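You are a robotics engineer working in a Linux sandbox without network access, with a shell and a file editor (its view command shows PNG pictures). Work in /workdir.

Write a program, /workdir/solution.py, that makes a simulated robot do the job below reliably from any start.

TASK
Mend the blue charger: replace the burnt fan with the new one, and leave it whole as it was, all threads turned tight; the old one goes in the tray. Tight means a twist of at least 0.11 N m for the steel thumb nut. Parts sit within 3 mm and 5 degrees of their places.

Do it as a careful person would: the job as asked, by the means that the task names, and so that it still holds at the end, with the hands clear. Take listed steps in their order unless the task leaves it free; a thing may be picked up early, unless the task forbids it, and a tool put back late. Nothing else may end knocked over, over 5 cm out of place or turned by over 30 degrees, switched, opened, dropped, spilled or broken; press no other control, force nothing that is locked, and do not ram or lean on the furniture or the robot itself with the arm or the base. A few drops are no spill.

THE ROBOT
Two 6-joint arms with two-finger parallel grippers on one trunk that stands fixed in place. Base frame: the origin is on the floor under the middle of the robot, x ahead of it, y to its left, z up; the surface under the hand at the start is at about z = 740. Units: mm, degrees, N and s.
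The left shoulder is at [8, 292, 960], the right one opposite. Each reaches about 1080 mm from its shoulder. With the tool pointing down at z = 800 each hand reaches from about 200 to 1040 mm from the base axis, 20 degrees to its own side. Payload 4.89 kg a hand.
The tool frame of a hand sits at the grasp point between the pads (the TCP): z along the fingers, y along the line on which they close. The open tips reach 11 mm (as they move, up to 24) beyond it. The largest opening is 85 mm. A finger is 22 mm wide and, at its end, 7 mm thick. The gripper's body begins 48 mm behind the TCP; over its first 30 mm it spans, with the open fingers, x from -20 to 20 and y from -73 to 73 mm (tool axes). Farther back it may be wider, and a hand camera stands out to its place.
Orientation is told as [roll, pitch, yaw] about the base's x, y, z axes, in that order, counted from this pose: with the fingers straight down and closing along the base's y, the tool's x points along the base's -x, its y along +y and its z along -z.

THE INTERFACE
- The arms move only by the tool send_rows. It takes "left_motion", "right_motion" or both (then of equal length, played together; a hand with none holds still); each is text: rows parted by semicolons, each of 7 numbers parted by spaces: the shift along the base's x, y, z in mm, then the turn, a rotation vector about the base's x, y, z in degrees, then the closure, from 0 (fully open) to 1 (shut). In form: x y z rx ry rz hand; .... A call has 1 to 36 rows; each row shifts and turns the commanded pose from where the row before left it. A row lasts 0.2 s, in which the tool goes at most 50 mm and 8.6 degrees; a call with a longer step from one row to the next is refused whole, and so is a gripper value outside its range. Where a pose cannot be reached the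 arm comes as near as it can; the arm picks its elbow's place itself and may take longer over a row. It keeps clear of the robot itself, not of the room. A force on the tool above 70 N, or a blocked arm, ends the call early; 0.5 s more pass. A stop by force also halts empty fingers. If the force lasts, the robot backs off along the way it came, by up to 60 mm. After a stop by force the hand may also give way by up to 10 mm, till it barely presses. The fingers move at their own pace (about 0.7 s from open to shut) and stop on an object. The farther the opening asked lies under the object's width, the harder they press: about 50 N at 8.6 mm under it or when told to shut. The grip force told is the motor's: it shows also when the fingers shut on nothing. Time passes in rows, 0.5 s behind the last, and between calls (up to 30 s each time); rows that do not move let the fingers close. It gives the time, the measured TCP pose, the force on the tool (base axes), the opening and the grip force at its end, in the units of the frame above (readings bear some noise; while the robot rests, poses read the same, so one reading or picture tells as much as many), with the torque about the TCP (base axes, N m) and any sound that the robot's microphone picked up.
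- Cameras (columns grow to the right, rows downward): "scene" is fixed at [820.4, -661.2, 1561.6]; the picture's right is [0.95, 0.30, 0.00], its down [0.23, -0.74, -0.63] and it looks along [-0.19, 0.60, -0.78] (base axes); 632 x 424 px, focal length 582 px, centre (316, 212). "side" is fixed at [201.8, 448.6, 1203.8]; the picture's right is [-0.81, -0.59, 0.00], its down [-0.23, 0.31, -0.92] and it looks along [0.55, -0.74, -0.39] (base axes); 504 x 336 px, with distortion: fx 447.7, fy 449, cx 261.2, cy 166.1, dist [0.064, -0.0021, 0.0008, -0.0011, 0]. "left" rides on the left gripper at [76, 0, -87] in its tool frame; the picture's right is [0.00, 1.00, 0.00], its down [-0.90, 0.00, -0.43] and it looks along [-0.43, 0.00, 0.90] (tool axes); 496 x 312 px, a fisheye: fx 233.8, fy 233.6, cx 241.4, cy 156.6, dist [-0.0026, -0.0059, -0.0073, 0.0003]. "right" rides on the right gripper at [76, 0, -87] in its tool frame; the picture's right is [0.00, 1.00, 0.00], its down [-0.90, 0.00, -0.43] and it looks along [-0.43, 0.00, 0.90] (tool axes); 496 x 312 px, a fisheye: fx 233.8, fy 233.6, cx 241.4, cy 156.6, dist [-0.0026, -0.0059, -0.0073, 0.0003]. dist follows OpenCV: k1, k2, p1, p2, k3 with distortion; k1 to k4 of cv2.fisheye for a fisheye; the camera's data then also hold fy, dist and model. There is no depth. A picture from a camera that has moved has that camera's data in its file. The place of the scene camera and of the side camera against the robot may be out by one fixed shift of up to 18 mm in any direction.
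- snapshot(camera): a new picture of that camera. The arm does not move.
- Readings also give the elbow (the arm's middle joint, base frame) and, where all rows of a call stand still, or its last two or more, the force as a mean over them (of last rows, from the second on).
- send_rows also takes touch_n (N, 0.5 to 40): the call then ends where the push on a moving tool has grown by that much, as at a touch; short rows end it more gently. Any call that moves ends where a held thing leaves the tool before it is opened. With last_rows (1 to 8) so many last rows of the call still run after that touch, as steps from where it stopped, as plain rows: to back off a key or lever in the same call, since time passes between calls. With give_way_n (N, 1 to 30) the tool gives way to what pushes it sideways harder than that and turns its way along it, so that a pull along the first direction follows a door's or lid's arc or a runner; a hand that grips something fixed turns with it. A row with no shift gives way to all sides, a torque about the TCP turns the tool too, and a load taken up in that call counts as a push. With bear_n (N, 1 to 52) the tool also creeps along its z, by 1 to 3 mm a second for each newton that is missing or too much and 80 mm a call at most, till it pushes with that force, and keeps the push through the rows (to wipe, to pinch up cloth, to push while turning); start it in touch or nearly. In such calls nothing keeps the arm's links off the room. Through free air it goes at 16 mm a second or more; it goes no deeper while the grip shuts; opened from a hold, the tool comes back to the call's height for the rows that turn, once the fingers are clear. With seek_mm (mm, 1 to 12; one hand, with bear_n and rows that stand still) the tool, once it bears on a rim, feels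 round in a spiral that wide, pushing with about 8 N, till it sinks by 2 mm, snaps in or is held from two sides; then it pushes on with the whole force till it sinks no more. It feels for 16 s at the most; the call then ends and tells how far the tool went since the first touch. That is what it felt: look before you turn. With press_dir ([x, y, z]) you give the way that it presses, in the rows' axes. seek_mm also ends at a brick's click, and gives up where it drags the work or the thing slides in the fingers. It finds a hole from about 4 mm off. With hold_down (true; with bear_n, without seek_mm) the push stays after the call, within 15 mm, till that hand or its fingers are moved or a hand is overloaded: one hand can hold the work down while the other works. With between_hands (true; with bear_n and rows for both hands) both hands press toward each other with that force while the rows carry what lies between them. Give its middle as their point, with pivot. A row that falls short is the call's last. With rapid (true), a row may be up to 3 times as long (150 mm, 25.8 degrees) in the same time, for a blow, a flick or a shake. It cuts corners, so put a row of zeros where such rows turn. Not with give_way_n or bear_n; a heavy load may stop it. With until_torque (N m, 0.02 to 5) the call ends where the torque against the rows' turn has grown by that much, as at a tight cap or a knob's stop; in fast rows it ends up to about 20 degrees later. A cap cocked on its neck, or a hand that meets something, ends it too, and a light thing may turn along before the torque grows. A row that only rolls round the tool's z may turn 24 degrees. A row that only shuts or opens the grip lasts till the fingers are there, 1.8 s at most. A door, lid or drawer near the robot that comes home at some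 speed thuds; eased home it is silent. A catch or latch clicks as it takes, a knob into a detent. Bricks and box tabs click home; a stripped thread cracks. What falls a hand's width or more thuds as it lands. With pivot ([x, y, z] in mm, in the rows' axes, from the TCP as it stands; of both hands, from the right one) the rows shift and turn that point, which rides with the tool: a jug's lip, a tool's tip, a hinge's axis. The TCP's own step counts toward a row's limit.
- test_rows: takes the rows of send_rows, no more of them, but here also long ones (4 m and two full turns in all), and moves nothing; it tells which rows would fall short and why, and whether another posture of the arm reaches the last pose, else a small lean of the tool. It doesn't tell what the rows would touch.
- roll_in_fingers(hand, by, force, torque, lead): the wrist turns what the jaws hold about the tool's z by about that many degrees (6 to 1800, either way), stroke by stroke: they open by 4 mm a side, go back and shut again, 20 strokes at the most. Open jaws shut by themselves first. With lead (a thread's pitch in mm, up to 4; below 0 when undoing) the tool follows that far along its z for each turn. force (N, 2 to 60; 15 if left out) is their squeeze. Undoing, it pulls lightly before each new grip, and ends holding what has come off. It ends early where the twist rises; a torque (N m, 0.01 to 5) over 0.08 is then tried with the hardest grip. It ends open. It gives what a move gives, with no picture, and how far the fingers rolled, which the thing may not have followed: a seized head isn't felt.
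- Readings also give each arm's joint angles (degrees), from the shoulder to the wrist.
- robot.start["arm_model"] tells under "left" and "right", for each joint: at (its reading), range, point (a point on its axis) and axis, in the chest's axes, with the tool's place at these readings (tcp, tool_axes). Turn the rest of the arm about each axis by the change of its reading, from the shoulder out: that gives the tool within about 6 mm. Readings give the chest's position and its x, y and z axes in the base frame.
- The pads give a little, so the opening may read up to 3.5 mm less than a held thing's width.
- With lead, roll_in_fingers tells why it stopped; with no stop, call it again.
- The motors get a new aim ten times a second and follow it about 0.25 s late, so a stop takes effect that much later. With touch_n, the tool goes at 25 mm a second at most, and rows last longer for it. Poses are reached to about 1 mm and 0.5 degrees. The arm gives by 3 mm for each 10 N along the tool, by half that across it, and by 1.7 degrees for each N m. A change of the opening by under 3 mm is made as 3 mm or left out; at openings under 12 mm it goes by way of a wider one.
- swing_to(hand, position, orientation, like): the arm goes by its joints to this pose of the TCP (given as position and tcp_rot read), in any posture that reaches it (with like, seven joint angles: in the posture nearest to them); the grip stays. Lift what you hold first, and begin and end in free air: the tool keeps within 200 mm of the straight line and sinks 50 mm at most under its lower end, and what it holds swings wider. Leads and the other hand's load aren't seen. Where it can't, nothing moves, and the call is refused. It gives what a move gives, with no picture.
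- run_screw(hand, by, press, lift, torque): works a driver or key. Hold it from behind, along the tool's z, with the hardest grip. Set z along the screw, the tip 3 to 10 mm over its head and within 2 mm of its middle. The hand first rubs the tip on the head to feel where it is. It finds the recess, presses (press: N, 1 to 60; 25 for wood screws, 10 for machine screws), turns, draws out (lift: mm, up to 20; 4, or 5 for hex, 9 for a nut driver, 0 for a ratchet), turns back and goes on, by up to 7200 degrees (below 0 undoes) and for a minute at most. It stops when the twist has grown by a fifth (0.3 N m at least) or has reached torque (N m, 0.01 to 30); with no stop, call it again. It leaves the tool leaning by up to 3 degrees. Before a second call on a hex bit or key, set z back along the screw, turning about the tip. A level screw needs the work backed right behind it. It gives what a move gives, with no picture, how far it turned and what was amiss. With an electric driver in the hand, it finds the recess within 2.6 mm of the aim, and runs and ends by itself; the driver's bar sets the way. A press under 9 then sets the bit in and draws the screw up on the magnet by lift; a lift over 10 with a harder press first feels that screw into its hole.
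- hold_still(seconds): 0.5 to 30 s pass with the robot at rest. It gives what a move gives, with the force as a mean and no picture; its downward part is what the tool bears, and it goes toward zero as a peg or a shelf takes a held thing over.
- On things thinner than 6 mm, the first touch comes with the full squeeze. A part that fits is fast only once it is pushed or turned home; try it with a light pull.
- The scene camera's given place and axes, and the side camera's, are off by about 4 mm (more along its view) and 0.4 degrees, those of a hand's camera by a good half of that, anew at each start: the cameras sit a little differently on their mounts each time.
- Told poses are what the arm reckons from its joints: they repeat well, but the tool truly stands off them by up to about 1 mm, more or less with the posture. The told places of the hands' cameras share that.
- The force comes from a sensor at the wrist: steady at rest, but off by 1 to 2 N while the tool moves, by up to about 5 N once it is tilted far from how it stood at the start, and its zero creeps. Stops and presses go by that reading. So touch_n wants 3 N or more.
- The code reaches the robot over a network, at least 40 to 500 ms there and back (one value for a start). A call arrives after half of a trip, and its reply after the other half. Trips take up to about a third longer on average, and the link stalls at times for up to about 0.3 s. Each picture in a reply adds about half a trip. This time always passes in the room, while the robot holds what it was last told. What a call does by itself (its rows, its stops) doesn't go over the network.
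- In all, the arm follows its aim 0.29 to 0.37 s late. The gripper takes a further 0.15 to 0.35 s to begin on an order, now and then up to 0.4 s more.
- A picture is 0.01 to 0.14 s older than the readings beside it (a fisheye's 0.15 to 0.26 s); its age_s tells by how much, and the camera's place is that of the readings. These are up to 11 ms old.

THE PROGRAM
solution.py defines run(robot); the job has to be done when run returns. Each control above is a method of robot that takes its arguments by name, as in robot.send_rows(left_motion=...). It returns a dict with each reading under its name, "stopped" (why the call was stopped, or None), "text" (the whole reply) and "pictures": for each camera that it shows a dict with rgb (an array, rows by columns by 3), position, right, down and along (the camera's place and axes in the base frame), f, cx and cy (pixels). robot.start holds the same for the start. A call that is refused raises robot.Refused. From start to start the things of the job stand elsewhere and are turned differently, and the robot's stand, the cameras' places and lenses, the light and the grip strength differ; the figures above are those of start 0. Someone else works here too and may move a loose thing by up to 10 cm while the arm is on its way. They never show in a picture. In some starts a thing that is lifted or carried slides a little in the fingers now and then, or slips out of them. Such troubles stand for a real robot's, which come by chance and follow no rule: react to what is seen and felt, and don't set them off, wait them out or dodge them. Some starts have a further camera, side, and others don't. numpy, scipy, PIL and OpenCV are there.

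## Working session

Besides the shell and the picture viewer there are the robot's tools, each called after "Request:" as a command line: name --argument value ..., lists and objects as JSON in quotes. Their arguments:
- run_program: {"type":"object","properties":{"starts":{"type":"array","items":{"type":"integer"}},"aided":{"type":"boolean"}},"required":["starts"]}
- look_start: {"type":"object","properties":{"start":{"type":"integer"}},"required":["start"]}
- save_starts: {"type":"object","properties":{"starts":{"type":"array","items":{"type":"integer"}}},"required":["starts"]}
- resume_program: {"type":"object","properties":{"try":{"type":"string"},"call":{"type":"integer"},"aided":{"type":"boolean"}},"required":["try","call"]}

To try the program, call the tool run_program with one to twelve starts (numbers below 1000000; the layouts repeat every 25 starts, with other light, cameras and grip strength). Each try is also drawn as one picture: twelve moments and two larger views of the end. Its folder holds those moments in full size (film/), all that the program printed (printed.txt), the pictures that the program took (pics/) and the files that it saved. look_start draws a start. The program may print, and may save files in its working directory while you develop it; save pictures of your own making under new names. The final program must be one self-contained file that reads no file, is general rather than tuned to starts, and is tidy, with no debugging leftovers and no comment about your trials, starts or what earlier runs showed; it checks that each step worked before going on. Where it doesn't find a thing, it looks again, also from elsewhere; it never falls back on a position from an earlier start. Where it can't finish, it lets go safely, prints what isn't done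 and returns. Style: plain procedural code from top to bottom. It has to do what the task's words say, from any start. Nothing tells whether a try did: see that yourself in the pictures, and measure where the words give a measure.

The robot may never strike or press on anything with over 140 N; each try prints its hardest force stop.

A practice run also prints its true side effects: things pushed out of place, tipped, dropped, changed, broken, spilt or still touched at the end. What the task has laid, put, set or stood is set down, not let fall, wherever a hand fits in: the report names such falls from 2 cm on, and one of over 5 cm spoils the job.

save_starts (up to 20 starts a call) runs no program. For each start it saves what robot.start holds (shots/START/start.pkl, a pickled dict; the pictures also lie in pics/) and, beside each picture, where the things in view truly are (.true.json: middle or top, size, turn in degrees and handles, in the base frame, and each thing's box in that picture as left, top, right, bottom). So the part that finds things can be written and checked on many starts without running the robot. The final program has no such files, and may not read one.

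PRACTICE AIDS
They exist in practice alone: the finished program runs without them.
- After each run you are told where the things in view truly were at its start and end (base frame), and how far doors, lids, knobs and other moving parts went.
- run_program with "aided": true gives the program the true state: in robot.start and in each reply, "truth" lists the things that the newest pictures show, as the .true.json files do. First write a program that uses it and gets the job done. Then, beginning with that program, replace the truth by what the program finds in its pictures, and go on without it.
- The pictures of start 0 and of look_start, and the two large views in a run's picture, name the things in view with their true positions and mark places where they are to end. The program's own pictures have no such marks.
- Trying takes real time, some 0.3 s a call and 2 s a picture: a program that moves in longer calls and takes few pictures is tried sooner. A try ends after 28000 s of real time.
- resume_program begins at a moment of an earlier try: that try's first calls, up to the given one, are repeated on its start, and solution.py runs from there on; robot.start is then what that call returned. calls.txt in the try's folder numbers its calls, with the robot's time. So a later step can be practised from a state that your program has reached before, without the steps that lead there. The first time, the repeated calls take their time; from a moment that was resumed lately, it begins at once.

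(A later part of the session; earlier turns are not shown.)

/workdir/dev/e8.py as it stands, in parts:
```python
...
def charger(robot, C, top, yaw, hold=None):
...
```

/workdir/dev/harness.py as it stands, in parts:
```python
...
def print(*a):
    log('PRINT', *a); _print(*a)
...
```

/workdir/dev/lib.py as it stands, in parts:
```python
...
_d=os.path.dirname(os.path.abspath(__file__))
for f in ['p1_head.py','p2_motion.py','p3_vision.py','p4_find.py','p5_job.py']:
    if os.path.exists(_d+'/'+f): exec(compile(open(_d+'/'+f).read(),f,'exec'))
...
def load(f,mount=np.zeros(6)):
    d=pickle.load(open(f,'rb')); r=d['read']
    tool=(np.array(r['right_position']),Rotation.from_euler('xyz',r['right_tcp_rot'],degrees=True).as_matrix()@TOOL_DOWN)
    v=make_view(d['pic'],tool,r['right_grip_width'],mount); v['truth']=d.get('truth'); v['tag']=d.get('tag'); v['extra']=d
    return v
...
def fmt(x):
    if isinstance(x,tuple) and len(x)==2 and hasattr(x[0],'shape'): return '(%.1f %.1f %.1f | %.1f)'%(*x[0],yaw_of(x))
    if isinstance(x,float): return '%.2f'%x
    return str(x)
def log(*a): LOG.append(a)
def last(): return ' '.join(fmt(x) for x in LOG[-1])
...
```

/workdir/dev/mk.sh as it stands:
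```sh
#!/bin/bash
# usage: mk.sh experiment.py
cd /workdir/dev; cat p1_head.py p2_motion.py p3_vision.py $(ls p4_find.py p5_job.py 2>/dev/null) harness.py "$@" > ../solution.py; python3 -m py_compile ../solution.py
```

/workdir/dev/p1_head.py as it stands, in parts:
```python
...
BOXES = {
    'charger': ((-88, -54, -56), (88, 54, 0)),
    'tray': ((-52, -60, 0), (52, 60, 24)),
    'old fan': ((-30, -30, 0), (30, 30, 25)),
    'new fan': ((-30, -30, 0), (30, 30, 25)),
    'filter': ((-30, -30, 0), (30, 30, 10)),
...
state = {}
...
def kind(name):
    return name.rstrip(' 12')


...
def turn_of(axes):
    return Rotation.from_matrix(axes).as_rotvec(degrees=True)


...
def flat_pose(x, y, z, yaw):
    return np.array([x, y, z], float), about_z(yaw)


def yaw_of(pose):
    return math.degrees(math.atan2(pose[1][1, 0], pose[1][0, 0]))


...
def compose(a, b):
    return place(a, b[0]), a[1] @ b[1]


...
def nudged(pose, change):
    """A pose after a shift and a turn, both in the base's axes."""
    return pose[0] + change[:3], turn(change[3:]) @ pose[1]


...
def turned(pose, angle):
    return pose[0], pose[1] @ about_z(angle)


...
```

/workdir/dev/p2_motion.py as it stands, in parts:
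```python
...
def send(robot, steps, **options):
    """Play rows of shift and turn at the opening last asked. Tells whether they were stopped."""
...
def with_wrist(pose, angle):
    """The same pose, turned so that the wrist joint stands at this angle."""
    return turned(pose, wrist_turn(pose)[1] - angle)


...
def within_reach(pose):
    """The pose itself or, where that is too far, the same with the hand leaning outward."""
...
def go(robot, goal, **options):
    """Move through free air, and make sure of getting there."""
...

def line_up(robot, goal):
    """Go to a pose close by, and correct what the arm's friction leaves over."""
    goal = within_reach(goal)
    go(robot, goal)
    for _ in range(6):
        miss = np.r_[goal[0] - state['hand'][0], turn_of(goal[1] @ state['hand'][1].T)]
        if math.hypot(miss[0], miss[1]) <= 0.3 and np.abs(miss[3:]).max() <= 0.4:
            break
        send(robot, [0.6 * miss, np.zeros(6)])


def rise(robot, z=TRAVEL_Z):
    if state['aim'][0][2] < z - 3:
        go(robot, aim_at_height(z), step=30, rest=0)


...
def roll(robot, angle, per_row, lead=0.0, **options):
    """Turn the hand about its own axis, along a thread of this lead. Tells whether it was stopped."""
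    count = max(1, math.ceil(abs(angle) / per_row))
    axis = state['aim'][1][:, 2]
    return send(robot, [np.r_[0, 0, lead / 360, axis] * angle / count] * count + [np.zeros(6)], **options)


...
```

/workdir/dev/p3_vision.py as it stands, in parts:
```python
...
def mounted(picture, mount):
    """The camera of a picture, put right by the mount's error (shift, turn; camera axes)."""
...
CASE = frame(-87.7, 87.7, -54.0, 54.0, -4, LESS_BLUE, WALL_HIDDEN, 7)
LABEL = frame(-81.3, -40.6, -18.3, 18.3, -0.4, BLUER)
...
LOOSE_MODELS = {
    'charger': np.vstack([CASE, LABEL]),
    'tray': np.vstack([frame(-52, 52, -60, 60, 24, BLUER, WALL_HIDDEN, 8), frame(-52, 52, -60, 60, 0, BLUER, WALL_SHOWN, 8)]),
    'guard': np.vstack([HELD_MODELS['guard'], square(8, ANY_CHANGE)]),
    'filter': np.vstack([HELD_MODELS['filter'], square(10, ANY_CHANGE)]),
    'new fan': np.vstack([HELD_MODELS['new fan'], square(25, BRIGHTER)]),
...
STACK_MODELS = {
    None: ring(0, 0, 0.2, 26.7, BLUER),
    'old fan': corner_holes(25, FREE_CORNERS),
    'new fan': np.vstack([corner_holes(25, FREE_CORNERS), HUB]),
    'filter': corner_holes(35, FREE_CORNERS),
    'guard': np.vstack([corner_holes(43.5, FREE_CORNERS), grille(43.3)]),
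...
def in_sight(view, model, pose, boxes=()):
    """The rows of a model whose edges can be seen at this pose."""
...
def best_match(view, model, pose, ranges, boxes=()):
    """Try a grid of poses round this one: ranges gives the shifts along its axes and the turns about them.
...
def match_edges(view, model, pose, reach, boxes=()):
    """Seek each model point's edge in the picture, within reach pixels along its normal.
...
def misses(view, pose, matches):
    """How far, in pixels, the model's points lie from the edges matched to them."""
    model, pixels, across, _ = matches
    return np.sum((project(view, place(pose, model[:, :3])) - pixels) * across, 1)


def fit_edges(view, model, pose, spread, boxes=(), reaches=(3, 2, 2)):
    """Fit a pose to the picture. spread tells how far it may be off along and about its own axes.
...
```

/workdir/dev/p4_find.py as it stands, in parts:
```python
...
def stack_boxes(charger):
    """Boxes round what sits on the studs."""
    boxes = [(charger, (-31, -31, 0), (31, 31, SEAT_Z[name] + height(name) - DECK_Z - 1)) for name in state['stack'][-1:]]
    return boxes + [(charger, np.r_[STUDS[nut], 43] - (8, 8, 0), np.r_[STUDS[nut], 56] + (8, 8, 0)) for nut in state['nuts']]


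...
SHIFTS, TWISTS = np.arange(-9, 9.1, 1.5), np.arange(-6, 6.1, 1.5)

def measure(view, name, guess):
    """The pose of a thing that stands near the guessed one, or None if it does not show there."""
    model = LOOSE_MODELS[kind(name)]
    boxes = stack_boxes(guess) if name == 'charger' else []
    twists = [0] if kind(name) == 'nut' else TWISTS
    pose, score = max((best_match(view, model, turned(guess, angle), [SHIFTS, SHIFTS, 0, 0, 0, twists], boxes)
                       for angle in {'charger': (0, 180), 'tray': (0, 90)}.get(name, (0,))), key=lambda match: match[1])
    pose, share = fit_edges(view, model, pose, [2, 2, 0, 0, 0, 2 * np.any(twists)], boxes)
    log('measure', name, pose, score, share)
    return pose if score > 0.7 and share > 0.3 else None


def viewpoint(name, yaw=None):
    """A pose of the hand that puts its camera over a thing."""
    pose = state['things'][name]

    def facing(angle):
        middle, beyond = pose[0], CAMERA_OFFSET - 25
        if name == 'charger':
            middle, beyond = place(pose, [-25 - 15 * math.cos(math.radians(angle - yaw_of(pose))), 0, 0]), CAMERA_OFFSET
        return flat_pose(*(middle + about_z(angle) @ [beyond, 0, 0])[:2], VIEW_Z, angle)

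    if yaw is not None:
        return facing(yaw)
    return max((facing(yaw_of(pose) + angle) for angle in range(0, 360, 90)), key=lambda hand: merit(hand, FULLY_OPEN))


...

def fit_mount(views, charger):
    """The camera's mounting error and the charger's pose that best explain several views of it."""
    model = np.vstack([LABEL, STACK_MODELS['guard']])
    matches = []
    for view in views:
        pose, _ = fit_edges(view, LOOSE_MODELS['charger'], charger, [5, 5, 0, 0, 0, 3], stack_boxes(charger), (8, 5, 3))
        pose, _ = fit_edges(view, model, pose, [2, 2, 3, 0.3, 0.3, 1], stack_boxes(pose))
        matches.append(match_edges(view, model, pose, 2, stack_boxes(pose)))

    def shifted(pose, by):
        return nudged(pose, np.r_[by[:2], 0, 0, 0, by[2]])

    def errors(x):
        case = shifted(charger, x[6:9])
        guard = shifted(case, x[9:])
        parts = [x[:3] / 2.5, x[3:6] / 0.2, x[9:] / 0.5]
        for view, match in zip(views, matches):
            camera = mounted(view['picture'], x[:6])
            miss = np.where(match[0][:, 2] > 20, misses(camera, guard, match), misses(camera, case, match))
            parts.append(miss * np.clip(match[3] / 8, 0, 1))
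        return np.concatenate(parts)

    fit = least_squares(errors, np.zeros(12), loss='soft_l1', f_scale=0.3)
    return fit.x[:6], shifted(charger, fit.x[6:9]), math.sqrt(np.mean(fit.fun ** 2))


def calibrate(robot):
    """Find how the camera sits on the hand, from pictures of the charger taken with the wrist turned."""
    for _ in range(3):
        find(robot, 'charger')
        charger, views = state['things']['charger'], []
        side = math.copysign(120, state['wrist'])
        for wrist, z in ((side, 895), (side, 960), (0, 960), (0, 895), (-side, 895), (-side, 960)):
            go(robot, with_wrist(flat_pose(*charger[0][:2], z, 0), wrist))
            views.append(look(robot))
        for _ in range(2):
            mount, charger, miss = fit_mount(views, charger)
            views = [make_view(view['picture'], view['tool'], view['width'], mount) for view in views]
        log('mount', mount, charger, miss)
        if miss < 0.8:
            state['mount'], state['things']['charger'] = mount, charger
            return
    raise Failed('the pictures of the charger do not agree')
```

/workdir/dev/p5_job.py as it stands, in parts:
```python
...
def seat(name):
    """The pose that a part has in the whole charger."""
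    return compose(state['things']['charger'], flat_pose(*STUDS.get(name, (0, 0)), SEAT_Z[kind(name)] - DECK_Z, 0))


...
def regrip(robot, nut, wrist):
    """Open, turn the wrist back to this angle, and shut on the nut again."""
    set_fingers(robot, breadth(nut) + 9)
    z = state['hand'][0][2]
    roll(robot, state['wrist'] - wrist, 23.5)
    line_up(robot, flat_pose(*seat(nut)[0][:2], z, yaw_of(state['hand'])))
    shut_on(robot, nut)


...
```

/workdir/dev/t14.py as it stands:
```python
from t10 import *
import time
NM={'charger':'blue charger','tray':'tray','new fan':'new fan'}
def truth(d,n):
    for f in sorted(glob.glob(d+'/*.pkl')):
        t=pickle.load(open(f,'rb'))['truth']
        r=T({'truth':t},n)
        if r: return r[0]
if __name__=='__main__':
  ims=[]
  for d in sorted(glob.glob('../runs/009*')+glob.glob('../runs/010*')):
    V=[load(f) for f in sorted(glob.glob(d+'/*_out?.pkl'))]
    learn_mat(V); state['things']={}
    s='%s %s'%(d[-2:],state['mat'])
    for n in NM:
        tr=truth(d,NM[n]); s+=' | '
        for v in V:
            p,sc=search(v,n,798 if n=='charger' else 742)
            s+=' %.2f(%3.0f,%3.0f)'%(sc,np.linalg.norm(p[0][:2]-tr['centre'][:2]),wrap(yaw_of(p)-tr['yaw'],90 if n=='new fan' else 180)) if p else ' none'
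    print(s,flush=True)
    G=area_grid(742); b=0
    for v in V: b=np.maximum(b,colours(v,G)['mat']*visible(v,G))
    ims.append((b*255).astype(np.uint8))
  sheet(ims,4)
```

Request:
run_program --starts '[100,105,124]'

```text
start 100: the program ran to its end; ended at 964 s after 593 calls; force stops 0; side effects: none; picture: runs/015_start100/film.png
truly, at the start (base frame, mm): blue charger middle [622.0, -146.0, 795.0], turned -86.0 degrees; new fan middle [823.0, -61.0, 754.0], turned -100.0 degrees; white dust filter middle [622.0, -146.0, 828.0], turned -86.0 degrees; grey finger guard middle [622.0, -146.0, 837.0], turned -86.0 degrees; steel thumb nut middle [595.0, -123.0, 848.0], turned -86.0 degrees; steel thumb nut middle [648.0, -169.0, 848.0], turned -86.0 degrees; burnt fan middle [622.0, -150.0, 810.0], turned -86.0 degrees; tray top [710.0, 40.0, 746.0], turned -90.0 degrees; silver finned converter middle [694.0, 160.0, 752.0], turned 3.0 degrees; brown return box right front ear middle [607.0, 250.0, 741.0], turned to -0.0 degrees (shut 90.0, open 0.0); tray middle [710.0, 40.0, 754.0], turned -90.0 degrees; brown return box right side middle [676.0, 249.0, 741.0], turned to 0.0 degrees (shut 90.0, open 0.0); brown return box right back ear middle [743.0, 250.0, 741.0], turned to 0.0 degrees (shut 90.0, open 0.0); brown return box inner wall middle [563.0, 350.0, 741.0], turned to 0.0 degrees (shut 90.0, open 0.0); brown return box wall top middle [585.0, 350.0, 741.0], turned to -0.0 degrees (shut 90.0, open 0.0); brown return box front wall middle [608.0, 350.0, 741.0], turned to -0.0 degrees (shut 90.0, open 0.0)
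truly, at the end (base frame, mm): blue charger middle [622.0, -146.0, 795.0], turned -86.0 degrees; new fan middle [823.0, -61.0, 754.0], turned -100.0 degrees; white dust filter middle [622.0, -146.0, 828.0], turned -86.0 degrees; grey finger guard middle [622.0, -146.0, 837.0], turned -86.0 degrees; steel thumb nut middle [733.0, -145.0, 749.0], turned 65.0 degrees; steel thumb nut middle [740.0, -215.0, 749.0], turned 59.0 degrees; burnt fan middle [622.0, -150.0, 810.0], turned -86.0 degrees; tray top [710.0, 40.0, 746.0], turned -90.0 degrees; tray middle [710.0, 40.0, 754.0], turned -90.0 degrees; silver finned converter middle [694.0, 160.0, 752.0], turned 3.0 degrees; brown return box left front ear middle [607.0, 450.0, 741.0], turned to -0.0 degrees (shut 90.0, open 0.0); brown return box inner wall middle [563.0, 350.0, 741.0], turned to 0.0 degrees (shut 90.0, open 0.0); brown return box wall top middle [585.0, 350.0, 741.0], turned to -0.0 degrees (shut 90.0, open 0.0); brown return box front wall middle [608.0, 350.0, 741.0], turned to -0.0 degrees (shut 90.0, open 0.0); brown return box right front ear middle [607.0, 250.0, 741.0], turned to -0.0 degrees (shut 90.0, open 0.0); brown return box left side middle [676.0, 451.0, 741.0], turned to 0.0 degrees (shut 90.0, open 0.0)
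truly, parts that move: brown return box right front ear turns from 90 (shut) to 0 (open) degrees: -0 at the start, -0 to -0 on the way, -0 at the end; brown return box right side turns from 90 (shut) to 0 (open) degrees: 0 at the start, 0 to 0 on the way, 0 at the end; brown return box right back ear turns from 90 (shut) to 0 (open) degrees: 0 at the start, 0 to 0 on the way, 0 at the end; brown return box inner wall turns from 90 (shut) to 0 (open) degrees: 0 at the start, 0 to 0 on the way, 0 at the end; brown return box wall top turns from 90 (shut) to 0 (open) degrees: -0 at the start, -0 to -0 on the way, -0 at the end; brown return box front wall turns from 90 (shut) to 0 (open) degrees: -0 at the start, -0 to -0 on the way, -0 at the end; brown return box left front ear turns from 90 (shut) to 0 (open) degrees: -0 at the start, -0 to -0 on the way, -0 at the end; brown return box left side turns from 90 (shut) to 0 (open) degrees: 0 at the start, 0 to 0 on the way, 0 at the end
Mishap: the charger is not to be found.
Mishap: the charger is not to be found.
Mishap: the charger is not to be found.
Mishap: the charger is not to be found.
Mishap: the charger is not to be found.
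Mishap: the charger is not to be found.
Stopped: the guard could not be brought to its place. Not done: take off the guard, take off the filter, put the burnt fan in the tray, fit the new fan, put the filter back, put the guard back, screw the first nut tight, screw the second nut tight.

start 105: the program ran to its end; ended at 260 s after 159 calls; force stops 0; side effects: none; picture: runs/015_start105/film.png
truly, at the start (base frame, mm): blue charger middle [847.0, -6.0, 795.0], turned -78.0 degrees; new fan middle [684.0, 21.0, 754.0], turned -132.0 degrees; white dust filter middle [847.0, -6.0, 828.0], turned -78.0 degrees; grey finger guard middle [847.0, -6.0, 837.0], turned -78.0 degrees; steel thumb nut middle [817.0, 13.0, 848.0], turned -78.0 degrees; steel thumb nut middle [877.0, -25.0, 848.0], turned -78.0 degrees; burnt fan middle [848.0, -11.0, 810.0], turned -78.0 degrees; tray top [810.0, 190.0, 746.0], turned -90.0 degrees; silver finned converter middle [794.0, 310.0, 752.0], turned 3.0 degrees; brown return box right front ear middle [707.0, 400.0, 741.0], turned to -0.0 degrees (shut 90.0, open 0.0); brown return box right side middle [776.0, 399.0, 741.0], turned to 0.0 degrees (shut 90.0, open 0.0); tray middle [810.0, 190.0, 754.0], turned -90.0 degrees; brown return box right back ear middle [843.0, 400.0, 741.0], turned to 0.0 degrees (shut 90.0, open 0.0); brown return box wall top middle [685.0, 500.0, 741.0], turned to -0.0 degrees (shut 90.0, open 0.0); brown return box front wall middle [708.0, 500.0, 741.0], turned to -0.0 degrees (shut 90.0, open 0.0); brown return box inner wall middle [663.0, 500.0, 741.0], turned to 0.0 degrees (shut 90.0, open 0.0)
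truly, at the end (base frame, mm): blue charger middle [847.0, -6.0, 795.0], turned -78.0 degrees; new fan middle [684.0, 21.0, 754.0], turned -132.0 degrees; white dust filter middle [847.0, -6.0, 828.0], turned -78.0 degrees; grey finger guard middle [847.0, -6.0, 837.0], turned -78.0 degrees; steel thumb nut middle [746.0, -68.0, 749.0], turned -77.0 degrees; steel thumb nut middle [877.0, -26.0, 848.0], turned -78.0 degrees; burnt fan middle [848.0, -11.0, 810.0], turned -78.0 degrees; tray top [810.0, 190.0, 746.0], turned -90.0 degrees; fan leaflet middle [1066.0, 34.0, 874.0], turned -87.0 degrees; tray middle [810.0, 190.0, 754.0], turned -90.0 degrees; brown return box inner wall middle [663.0, 500.0, 741.0], turned to 0.0 degrees (shut 90.0, open 0.0); brown return box wall top middle [685.0, 500.0, 741.0], turned to -0.0 degrees (shut 90.0, open 0.0); brown return box front wall middle [708.0, 500.0, 741.0], turned to -0.0 degrees (shut 90.0, open 0.0); silver finned converter middle [794.0, 310.0, 752.0], turned 3.0 degrees; brown return box right front ear middle [707.0, 400.0, 741.0], turned to -0.0 degrees (shut 90.0, open 0.0); brown return box left front ear middle [707.0, 600.0, 741.0], turned to -0.0 degrees (shut 90.0, open 0.0)
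truly, parts that move: brown return box right front ear turns from 90 (shut) to 0 (open) degrees: -0 at the start, -0 to -0 on the way, -0 at the end; brown return box right side turns from 90 (shut) to 0 (open) degrees: 0 at the start, 0 to 0 on the way, 0 at the end; brown return box right back ear turns from 90 (shut) to 0 (open) degrees: 0 at the start, 0 to 0 on the way, 0 at the end; brown return box wall top turns from 90 (shut) to 0 (open) degrees: -0 at the start, -0 to -0 on the way, -0 at the end; brown return box front wall turns from 90 (shut) to 0 (open) degrees: -0 at the start, -0 to -0 on the way, -0 at the end; brown return box inner wall turns from 90 (shut) to 0 (open) degrees: 0 at the start, 0 to 0 on the way, 0 at the end; brown return box left front ear turns from 90 (shut) to 0 (open) degrees: -0 at the start, -0 to -0 on the way, -0 at the end
Mishap: the charger has moved.
Mishap: the charger has moved.
Mishap: the charger has moved.
Mishap: the charger has moved.
Mishap: the charger has moved.
Mishap: the charger has moved.
Stopped: the nut 2 could not be brought to its place. Not done: take off the second nut, take off the guard, take off the filter, put the burnt fan in the tray, fit the new fan, put the filter back, put the guard back, screw the first nut tight, screw the second nut tight.

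start 124: the program ran to its end; ended at 1037 s after 690 calls; force stops 0; side effects: none; picture: runs/015_start124/film.png
truly, at the start (base frame, mm): blue charger middle [713.0, -154.0, 795.0], turned -104.0 degrees; new fan middle [618.0, -315.0, 754.0], turned 159.0 degrees; white dust filter middle [713.0, -154.0, 828.0], turned -104.0 degrees; grey finger guard middle [713.0, -154.0, 837.0], turned -104.0 degrees; steel thumb nut middle [695.0, -123.0, 848.0], turned -104.0 degrees; steel thumb nut middle [731.0, -184.0, 848.0], turned -104.0 degrees; burnt fan middle [712.0, -158.0, 810.0], turned -104.0 degrees; tray top [875.0, -174.0, 746.0], turned 161.0 degrees; brown return box right front ear middle [657.0, 250.0, 741.0], turned to -0.0 degrees (shut 90.0, open 0.0); silver finned converter middle [744.0, 161.0, 752.0], turned 3.0 degrees; brown return box right side middle [726.0, 250.0, 741.0], turned to 0.0 degrees (shut 90.0, open 0.0); brown return box inner wall middle [613.0, 350.0, 741.0], turned to 0.0 degrees (shut 90.0, open 0.0); brown return box wall top middle [635.0, 350.0, 741.0], turned to -0.0 degrees (shut 90.0, open 0.0); brown return box front wall middle [657.0, 350.0, 741.0], turned to -0.0 degrees (shut 90.0, open 0.0); brown return box right back ear middle [793.0, 250.0, 741.0], turned to 0.0 degrees (shut 90.0, open 0.0); brown return box middle [726.0, 350.0, 741.0], turned -90.0 degrees
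truly, at the end (base frame, mm): blue charger middle [713.0, -154.0, 795.0], turned -104.0 degrees; new fan middle [618.0, -315.0, 754.0], turned 159.0 degrees; white dust filter middle [713.0, -154.0, 828.0], turned -104.0 degrees; grey finger guard middle [713.0, -154.0, 837.0], turned -104.0 degrees; steel thumb nut middle [610.0, -106.0, 749.0], turned -136.0 degrees; steel thumb nut middle [624.0, -38.0, 749.0], turned 47.0 degrees; burnt fan middle [712.0, -158.0, 810.0], turned -104.0 degrees; tray top [875.0, -174.0, 746.0], turned 161.0 degrees; tray middle [875.0, -174.0, 754.0], turned 161.0 degrees; silver finned converter middle [744.0, 161.0, 752.0], turned 3.0 degrees; brown return box inner wall middle [613.0, 350.0, 741.0], turned to 0.0 degrees (shut 90.0, open 0.0); brown return box left front ear middle [656.0, 451.0, 741.0], turned to -0.0 degrees (shut 90.0, open 0.0); fan leaflet middle [1090.0, -148.0, 874.0], turned -84.0 degrees; brown return box wall top middle [635.0, 350.0, 741.0], turned to -0.0 degrees (shut 90.0, open 0.0); brown return box front wall middle [657.0, 350.0, 741.0], turned to -0.0 degrees (shut 90.0, open 0.0); brown return box left side middle [726.0, 451.0, 741.0], turned to 0.0 degrees (shut 90.0, open 0.0)
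truly, parts that move: brown return box right front ear turns from 90 (shut) to 0 (open) degrees: -0 at the start, -0 to -0 on the way, -0 at the end; brown return box right side turns from 90 (shut) to 0 (open) degrees: 0 at the start, 0 to 0 on the way, 0 at the end; brown return box inner wall turns from 90 (shut) to 0 (open) degrees: 0 at the start, 0 to 0 on the way, 0 at the end; brown return box wall top turns from 90 (shut) to 0 (open) degrees: -0 at the start, -0 to -0 on the way, -0 at the end; brown return box front wall turns from 90 (shut) to 0 (open) degrees: -0 at the start, -0 to -0 on the way, -0 at the end; brown return box right back ear turns from 90 (shut) to 0 (open) degrees: 0 at the start, 0 to 0 on the way, 0 at the end; brown return box left front ear turns from 90 (shut) to 0 (open) degrees: -0 at the start, -0 to -0 on the way, -0 at the end; brown return box left side turns from 90 (shut) to 0 (open) degrees: 0 at the start, 0 to 0 on the way, 0 at the end
Mishap: the charger is not to be found.
Mishap: the charger is not to be found.
Mishap: the charger is not to be found.
Mishap: the charger is not to be found.
Mishap: the charger is not to be found.
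Mishap: the charger is not to be found.
Stopped: the guard could not be brought to its place. Not done: take off the guard, take off the filter, put the burnt fan in the tray, fit the new fan, put the filter back, put the guard back, screw the first nut tight, screw the second nut tight.
```

```bash
cd /workdir/runs; head -50 015_start100/log.txt | cut -c1-150; echo; head -32 015_start105/log.txt | cut -c1-150
```

```text
   7s c5 p2 survey charger (617.5 -150.0 798.0 | 95.0) 0.54
   7s c5 p2 survey tray (707.5 32.5 742.0 | 90.0) 0.58
   7s c5 p2 survey new fan (822.5 -60.0 742.0 | 78.0) 0.72
  14s c7 p3 measure charger (620.2 -149.2 798.0 | -85.7) 0.98 0.97
  17s c9 p4 measure charger (620.7 -148.7 798.0 | -85.7) 0.98 0.98
  34s c21 p10 mount [ 1.51  0.16 -1.46 -0.36  0.25  0.04] (621.2 -146.0 798.0 | -85.6) 0.24
  44s c23 p11 measure charger (621.1 -145.8 798.0 | -85.6) 0.98 0.97
  44s c23 p11 stack guard (621.4 -145.5 798.0 | -85.4) 0.97
  49s c27 p12 measure charger (622.0 -145.5 798.0 | -85.2) 0.97 0.72
 166s c84 p12 pull False
 167s c85 p12 park nut 1 (732.5 -145.0 742.0 | 180.0) 50.00
 169s c87 p13 grip nut 1 (-0.0 0.4 -25.2 | -0.0) 0.00 1.00 0.60
 179s c91 p14 grip nut 1 (-0.0 0.6 -25.2 | -0.0) 0.00 1.00 0.65
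 179s c91 p14 down nut 1 True (732.4 -145.4 740.7 | -179.8) 740.71
 182s c93 p14 DONE 1
 192s c96 p15 measure charger (621.1 -145.5 798.0 | -85.6) 0.98 0.94
 192s c96 p15 stack guard (621.5 -145.3 798.0 | -85.4) 0.98
 197s c100 p16 measure charger (620.1 -145.9 798.0 | -86.2) 0.94 0.96
 323s c163 p16 pull False
 324s c164 p16 park nut 2 (740.0 -215.0 742.0 | 165.0) 51.48
 325s c166 p17 grip nut 2 (-0.0 0.3 -25.5 | -0.0) 0.00 1.00 0.50
 335s c170 p18 grip nut 2 (-0.0 0.5 -26.5 | -0.0) 0.00 1.00 0.50
 335s c170 p18 down nut 2 True (740.1 -214.7 741.4 | 164.9) 741.34
 339s c172 p18 DONE 2
 342s c174 p19 measure charger (621.8 -145.3 798.0 | 94.4) 0.99 1.00
 344s c176 p20 measure charger (621.2 -145.2 798.0 | -85.5) 0.98 1.00
 346s c178 p21 measure charger (621.8 -145.5 798.0 | 94.5) 0.99 0.99
 348s c180 p22 measure charger (621.3 -145.0 798.0 | -85.5) 0.98 1.00
 352s c182 p23 lookout charger (620.0 -145.0 798.0 | 95.0) 0.55
 356s c184 p24 measure charger (621.4 -145.3 798.0 | -85.6) 0.98 1.00
 358s c186 p25 measure charger (621.7 -145.4 798.0 | 94.5) 0.99 0.98
 360s c188 p26 measure charger (621.4 -145.5 798.0 | -85.6) 0.98 1.00
 362s c190 p27 measure charger (621.6 -145.6 798.0 | 94.4) 0.99 0.99
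 366s c192 p28 lookout charger (910.0 -277.5 798.0 | 165.0) 0.12
 370s c194 p29 lookout charger (620.0 -150.0 798.0 | 95.0) 0.51
 374s c196 p30 measure charger (621.0 -145.7 798.0 | -85.5) 0.98 0.99
 376s c198 p31 measure charger (621.6 -145.2 798.0 | 94.5) 0.99 1.00
 378s c200 p32 measure charger (621.3 -145.3 798.0 | -85.6) 0.98 1.00
 380s c202 p33 measure charger (621.7 -145.7 798.0 | 94.5) 0.99 0.99
 384s c204 p34 lookout charger (622.5 -142.5 798.0 | 95.0) 0.39
 389s c206 p35 measure charger (621.2 -145.7 798.0 | -85.6) 0.98 1.00
 391s c208 p36 measure charger (621.8 -145.9 798.0 | 94.5) 0.99 1.00
 393s c210 p37 measure charger (621.3 -145.7 798.0 | -85.5) 0.98 1.00
 395s c212 p38 measure charger (621.6 -145.6 798.0 | 94.5) 0.99 1.00
 399s c214 p39 lookout charger (910.0 -262.5 798.0 | 150.0) 0.16
 403s c216 p40 lookout charger (907.5 -202.5 798.0 | 65.0) 0.10
 407s c218 p41 lookout charger (615.0 -147.5 798.0 | 95.0) 0.41
 412s c220 p42 measure charger (621.1 -145.1 798.0 | -85.6) 0.97 1.00
 414s c222 p43 measure charger (621.6 -145.5 798.0 | 94.4) 0.99 0.99
 416s c224 p44 measure charger (621.0 -145.2 798.0 | -85.5) 0.98 1.00

   6s c5 p2 survey charger (842.5 -7.5 798.0 | 100.0) 0.46
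   6s c5 p2 survey tray (810.0 182.5 742.0 | 90.0) 0.52
   6s c5 p2 survey new fan (685.0 22.5 742.0 | 48.0) 0.60
  14s c7 p3 measure charger (847.7 -4.4 798.0 | -77.5) 0.96 0.67
  16s c9 p4 measure charger (847.7 -3.8 798.0 | -77.9) 0.95 0.71
  30s c21 p10 mount [ 0.57  1.93 -3.64  0.14 -0.8   1.81] (846.2 -5.8 798.0 | -79.9) 0.40
  39s c23 p11 measure charger (846.7 -7.9 798.0 | -79.7) 0.97 0.95
  39s c23 p11 stack guard (846.8 -8.0 798.0 | -79.8) 0.97
  43s c27 p12 measure charger (846.6 -6.7 798.0 | -79.4) 0.97 0.81
 165s c92 p12 pull False
 166s c93 p12 park nut 1 (745.0 -67.5 742.0 | 30.0) 49.96
 171s c95 p13 grip nut 1 (-0.0 -0.0 -23.8 | -0.0) 0.00 1.00 0.80
 181s c99 p14 grip nut 1 (-0.0 -0.1 -23.2 | -0.0) 0.00 1.00 0.95
 181s c99 p14 down nut 1 True (745.2 -68.0 742.2 | 30.2) 742.16
 184s c101 p14 DONE 1
 189s c103 p15 measure charger (846.9 -8.1 798.0 | -79.6) 0.97 0.95
 189s c103 p15 stack guard (846.9 -8.2 798.0 | -79.8) 0.97
 193s c107 p16 measure charger (846.3 -4.3 798.0 | -80.1) 0.91 0.95
 193s c107 p16 PRINT Mishap: the charger has moved.
 198s c111 p17 measure charger (847.8 -5.9 798.0 | -79.9) 0.97 0.99
 198s c111 p17 stack guard (848.0 -5.7 798.0 | -79.8) 0.90
 198s c111 p17 nut there nut 2 (25.0 25.0 43.5 | 0.0) 0.99
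 202s c113 p18 measure charger (846.8 -8.0 798.0 | -79.7) 0.97 0.98
 202s c113 p18 stack guard (846.9 -8.1 798.0 | -79.7) 0.97
 206s c117 p19 measure charger (846.4 -4.5 798.0 | -80.1) 0.92 0.95
 206s c117 p19 PRINT Mishap: the charger has moved.
 211s c121 p20 measure charger (847.7 -6.2 798.0 | -79.9) 0.97 0.99
 211s c121 p20 stack guard (847.8 -6.0 798.0 | -79.8) 0.91
 211s c121 p20 nut there nut 2 (25.0 25.0 43.5 | 0.0) 0.99
 214s c123 p21 measure charger (847.0 -8.1 798.0 | -79.7) 0.97 0.99
 214s c123 p21 stack guard (847.1 -8.2 798.0 | -79.8) 0.97
 219s c127 p22 measure charger (846.6 -4.8 798.0 | -80.1) 0.91 0.97
```

```bash
cd /workdir/dev && cat >> lib.py <<'EOF'
def restore(f,mount=None):
    """load a picture saved by the job harness, with the state of that moment"""
    d=pickle.load(open(f,'rb')); state.update(d['state']); state['reply']=d['read']
    for k,m in d['maps'].items(): state[k]=np.unpackbits(m)[:361*361].reshape(361,361).astype(bool)
    v=load(f,state['mount'] if mount is None else mount)
    if state['held']:
        low, high = BOXES[kind(state['held'])]
        v['boxes'].append((compose(state['hand'], state['grip']), np.subtract(low, (4, 1, 5)), np.add(high, (4, 1, 1))))
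    return v
def pic(run,start,n): return glob.glob('/workdir/runs/%03d_start%d/%03d_*.pkl'%(run,start,n))[0]
EOF
python3 - <<'EOF'
s=open('p4_find.py').read()
a=s.index("def measure("); b=s.index("def viewpoint(")
s=s[:a]+'''def measure(view, name, guess):
    """The pose of a thing that stands near the guessed one, or None if it does not show there."""
    model = LOOSE_MODELS[kind(name)]
    boxes = stack_boxes(guess) if name == 'charger' else []
    twists = [0] if kind(name) == 'nut' else TWISTS
    pose, score = max((best_match(view, model, turned(guess, angle), [SHIFTS, SHIFTS, 0, 0, 0, twists], boxes)
                       for angle in ((0, 90) if name == 'tray' else (0,))), key=lambda match: match[1])
    if name == 'charger' and len(in_sight(view, LABEL, pose, boxes)) > 30:
        near = np.arange(-4, 4.1, 1)
        if best_match(view, LABEL, pose, [near, near, 0, 0, 0, 0], boxes)[1] < 0.55:
            pose = turned(pose, 180)
        model = np.vstack([model, LABEL])
    pose, share = fit_edges(view, model, pose, [2, 2, 0, 0, 0, 2 * np.any(twists)], boxes)
    log('measure', name, pose, score, share)
    return pose if score > 0.7 and share > 0.3 else None


'''+s[b:]
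a=s.index("def fit_mount("); b=s.index("def calibrate(")
s=s[:a]+'''def fit_mount(views, charger):
    """The camera's mounting error and the charger's pose that best explain several views of it.

    The guard may sit a little off, and the arm may stand a little off its told pose in each view."""
    model = np.vstack([LABEL, STACK_MODELS['guard']])
    matches = []
    for view in views:
        pose, _ = fit_edges(view, np.vstack([CASE, LABEL]), charger, [5, 5, 0, 0, 0, 3], stack_boxes(charger), (8, 5, 3))
        pose, _ = fit_edges(view, model, pose, [2, 2, 3, 0.3, 0.3, 1], stack_boxes(pose))
        matches.append(match_edges(view, model, pose, 2, stack_boxes(pose)))
    spread = np.r_[2.5, 2.5, 4, 0.25, 0.25, 0.25, 50, 50, 50, 0.3, 0.3, 0.4, [0.3, 0.3, 0.3, 0.03, 0.03, 0.08] * len(views)]

    def shifted(pose, by):
        return nudged(pose, np.r_[by[:2], 0, 0, 0, by[2]])

    def pixels_off(x):
        case = shifted(charger, x[6:9])
        guard = shifted(case, x[9:12])
        parts = []
        for view, match, off in zip(views, matches, x[12:].reshape(-1, 6)):
            camera = mounted(view['picture'], x[:6])
            miss = np.where(match[0][:, 2] > 20, misses(camera, nudged(guard, off), match), misses(camera, nudged(case, off), match))
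            parts.append(miss * np.clip(match[3] / 8, 0, 1))
        return np.concatenate(parts)

    x = least_squares(lambda x: np.r_[np.arcsinh(pixels_off(x) / 0.5), x / spread], np.zeros(len(spread)), max_nfev=12).x
    log('fit', np.abs(x[12:].reshape(-1, 6)).max(0), math.sqrt(np.mean(pixels_off(x) ** 2)))
    agreed = math.sqrt(np.mean(pixels_off(x) ** 2)) < 0.8 and np.abs(x / spread).max() < 6
    return x[:6], shifted(charger, x[6:9]), agreed


'''+s[b:]
s=s.replace('''        for wrist, z in ((side, 895), (side, 960), (0, 960), (0, 895), (-side, 895), (-side, 960)):
            go(robot, with_wrist(flat_pose(*charger[0][:2], z, 0), wrist))
''','''        for wrist, high in ((side, False), (side, True), (0, True), (0, False), (-side, False), (-side, True)):
            over = with_wrist(flat_pose(*charger[0][:2], 955 if high else 900, 0), wrist)
            go(robot, compose(over, flat_pose(0, 55 if high else -35, 0, 0)))
''')
s=s.replace("mount, charger, miss = fit_mount","mount, charger, agreed = fit_mount").replace("log('mount', mount, charger, miss)\n        if miss < 0.8:","log('mount', mount, charger, agreed)\n        if agreed:")
open('p4_find.py','w').write(s)
s=open('p3_vision.py').read()
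s=s.replace("'charger': np.vstack([CASE, LABEL]),","'charger': CASE,")
open('p3_vision.py','w').write(s)
EOF
cat > t19.py <<'EOF'
from t14 import *
def cal(F,C):
    V=[load(f) for f in F]
    for _ in range(2):
        m,C,ok=fit_mount(V,C); V=[load(f,m) for f in F]
    return m,C,ok
for st in (100,105,124):
    restore(pic(15,st,5)); t0=time.time()
    m,C,ok=cal(sorted(glob.glob('../runs/015_start%d/*calibrate.pkl'%st)),state['things']['charger']); print(st,m,fmt(C),ok,last(),'%.0fs'%(time.time()-t0))
old=pickle.load(open('cal.pkl','rb'))
for d in sorted(old):
    c=truth(d,'blue charger'); m,C,ok=cal(sorted(glob.glob(d+'/*_ch?.pkl')),flat_pose(*c['centre'][:2],798,c['yaw']))
    print(d[-2:],m,'diff',m-old[d][0],'dC',C[0][:2]-c['centre'][:2],'%.2f'%(yaw_of(C)-c['yaw']),ok,last(),flush=True)
EOF
python3 t19.py
```

```text
100 [ 1.85  0.49 -1.53 -0.27  0.15  0.04] (621.3 -146.0 798.0 | -85.6) True fit [0.16 0.13 0.24 0.01 0.01 0.03] 0.23 3s
105 [-2.01  1.41 -3.54 -0.01  0.04  0.07] (846.3 -5.9 798.0 | -77.9) True fit [0.18 0.31 0.25 0.01 0.   0.06] 0.31 4s
124 [ 1.6   0.59 -2.27 -0.03 -0.07 -0.06] (712.6 -153.2 798.0 | -104.2) True fit [0.16 0.07 0.21 0.01 0.01 0.04] 0.23 3s
26 [-2.12 -0.07  2.04 -0.37 -0.07  0.09] diff [-0.36  0.15 -0.13 -0.    0.11 -0.27] dC [1.   0.58] -0.49 True fit [0.2  0.21 0.25 0.02 0.01 0.07] 0.27
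27 [ 0.2   1.58 -6.5   0.09  0.01  0.1 ] diff [-0.78  0.11 -0.52 -0.01  0.23 -0.34] dC [-0.36 -0.24] 0.24 True fit [0.23 0.11 0.2  0.01 0.01 0.08] 0.26
28 [-1.13  1.05 -2.01 -0.22 -0.09 -0.01] diff [-0.17 -0.13 -0.22 -0.08  0.05 -0.03] dC [-0.14 -0.09] -0.09 True fit [0.16 0.17 0.44 0.01 0.01 0.04] 0.25
29 [-0.01  0.25  1.64 -0.25  0.05  0.07] diff [ 0.19  0.2  -0.31  0.01 -0.05 -0.08] dC [ 0.76 -0.44] -0.18 True fit [0.18 0.21 0.36 0.01 0.02 0.04] 0.26
25 [ 1.14  1.   -1.96 -0.35  0.    0.04] diff [ 0.27 -0.06 -0.48 -0.06 -0.08 -0.07] dC [-0.03  0.17] -0.23 True fit [0.12 0.23 0.23 0.01 0.01 0.08] 0.26
30 [-0.16 -0.57 -3.28 -0.13 -0.04 -0.06] diff [ 0.51  0.04 -0.25 -0.02 -0.16  0.18] dC [0.23 0.22] -0.03 True fit [0.2  0.36 0.33 0.01 0.01 0.03] 0.26
31 [-1.65 -0.97  2.75 -0.2   0.02  0.04] diff [-0.13 -0.07 -0.47 -0.06  0.04 -0.04] dC [ 0.21 -0.42] -0.33 True fit [0.15 0.15 0.24 0.01 0.   0.04] 0.24
32 [ 0.29  1.63 -0.78 -0.17  0.07  0.12] diff [-0.58 -0.15 -0.4  -0.08  0.18 -0.24] dC [0.32 0.77] 0.16 True fit [0.28 0.21 0.17 0.01 0.01 0.06] 0.28
34 [-0.1   0.37  2.64  0.04  0.13 -0.03] diff [ 0.42 -0.09 -0.18 -0.07 -0.13  0.3 ] dC [-0.14 -0.28] 0.11 True fit [0.27 0.19 0.27 0.   0.01 0.02] 0.33
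35 [-0.88 -0.19 -0.7  -0.4   0.14  0.02] diff [ 0.88 -0.11 -0.62 -0.07 -0.27  0.19] dC [-0.27  0.11] 0.22 True fit [0.2  0.2  0.41 0.01 0.02 0.07] 0.24
36 [ 0.84 -0.78  0.43 -0.36 -0.02 -0.17] diff [ 0.64 -0.36 -0.43 -0.15 -0.2   0.44] dC [-0.37  0.28] -0.50 True fit [0.34 0.09 0.19 0.01 0.01 0.04] 0.34
40 [ 1.26 -0.51  3.57 -0.26  0.45  0.08] diff [-0.18  0.19 -0.34  0.02  0.06  0.11] dC [ 1.37 -0.05] -0.18 True fit [0.16 0.23 0.2  0.01 0.01 0.03] 0.26
42 [-0.16  0.08 -4.49 -0.31  0.14  0.03] diff [ 0.43  0.38 -0.31  0.07 -0.13  0.11] dC [0.15 1.14] 0.32 True fit [0.19 0.13 0.16 0.01 0.   0.04] 0.24
43 [ 1.54  0.09 -4.01 -0.05  0.08  0.02] diff [-0.09  0.5  -0.76  0.11  0.03  0.03] dC [0.26 1.03] 0.28 True fit [0.22 0.21 0.2  0.01 0.01 0.03] 0.23
47 [-0.31  0.8  -3.   -0.43  0.13  0.  ] diff [ 0.46  0.02 -0.47 -0.03 -0.14  0.2 ] dC [-0.34  0.41] 0.24 True fit [0.15 0.07 0.28 0.01 0.01 0.06] 0.28
49 [ 1.35  1.32 -4.12 -0.22 -0.15  0.03] diff [-0.51 -0.28 -0.52 -0.12  0.16 -0.35] dC [-0.08  0.36] -0.53 True fit [0.23 0.15 0.54 0.01 0.01 0.03] 0.35
```

```bash
cd /workdir/dev && python3 - <<'EOF'
s=open('p2_motion.py').read()
a=s.index("def line_up("); b=s.index("def rise(")
s=s[:a]+'''def settle(robot, goal, within):
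    """Correct what the arm's friction leaves over between the hand and a pose."""
    for _ in range(5):
        miss = np.r_[goal[0] - state['hand'][0], turn_of(goal[1] @ state['hand'][1].T)]
        if math.hypot(miss[0], miss[1]) <= within and np.abs(miss[3:]).max() <= 0.5:
            break
        send(robot, [0.6 * miss, np.zeros(6)])


def line_up(robot, goal):
    go(robot, goal)
    settle(robot, within_reach(goal), 0.3)


'''+s[b:]
open('p2_motion.py','w').write(s)
s=open('p5_job.py').read()
s=s.replace('''    z = state['hand'][0][2]
    roll(robot, state['wrist'] - wrist, 23.5)
    line_up(robot, flat_pose(*seat(nut)[0][:2], z, yaw_of(state['hand'])))
''','''    roll(robot, state['wrist'] - wrist, 23.5)
    settle(robot, within_reach(flat_pose(*seat(nut)[0][:2], state['hand'][0][2], yaw_of(state['hand']))), 0.5)
''')
open('p5_job.py','w').write(s)
EOF
./mk.sh; cat > t20.py <<'EOF'
from t14 import *
for n in (3,4,11,12,19,20,21,22):
    v=restore(pic(15,100,n)); measure(v,'charger',state['things']['charger']); print(n,fmt(state['things']['charger']),last())
for n in (3,4,11,12,16):
    v=restore(pic(15,105,n)); measure(v,'charger',state['things']['charger']); print(n,fmt(state['things']['charger']),last())
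EOF
python3 t20.py
```

```text
3 (617.5 -150.0 798.0 | 95.0) measure charger (620.2 -149.2 798.0 | -85.7) 0.98 0.97
4 (620.2 -149.2 798.0 | -85.7) measure charger (620.7 -148.7 798.0 | -85.7) 0.98 0.98
11 (621.2 -146.0 798.0 | -85.6) measure charger (621.1 -145.8 798.0 | -85.6) 0.98 0.97
12 (621.4 -145.5 798.0 | -85.4) measure charger (622.0 -145.5 798.0 | -85.1) 0.97 0.76
19 (621.5 -145.3 798.0 | -85.4) measure charger (621.9 -145.4 798.0 | -85.6) 0.99 1.00
20 (621.8 -145.3 798.0 | 94.4) measure charger (621.2 -145.2 798.0 | -85.5) 0.98 1.00
21 (621.2 -145.2 798.0 | -85.5) measure charger (621.9 -145.6 798.0 | -85.6) 0.99 1.00
22 (621.8 -145.5 798.0 | 94.5) measure charger (621.3 -145.0 798.0 | -85.5) 0.98 1.00
3 (842.5 -7.5 798.0 | 100.0) measure charger (847.7 -4.4 798.0 | -77.5) 0.96 0.67
4 (847.7 -4.4 798.0 | -77.5) measure charger (847.7 -3.8 798.0 | -77.9) 0.96 0.72
11 (846.2 -5.8 798.0 | -79.9) measure charger (846.7 -7.9 798.0 | -79.7) 0.97 0.95
12 (846.8 -8.0 798.0 | -79.8) measure charger (846.6 -6.7 798.0 | -79.4) 0.97 0.81
16 (846.9 -8.2 798.0 | -79.8) measure charger (846.3 -4.3 798.0 | -80.1) 0.93 0.95
```

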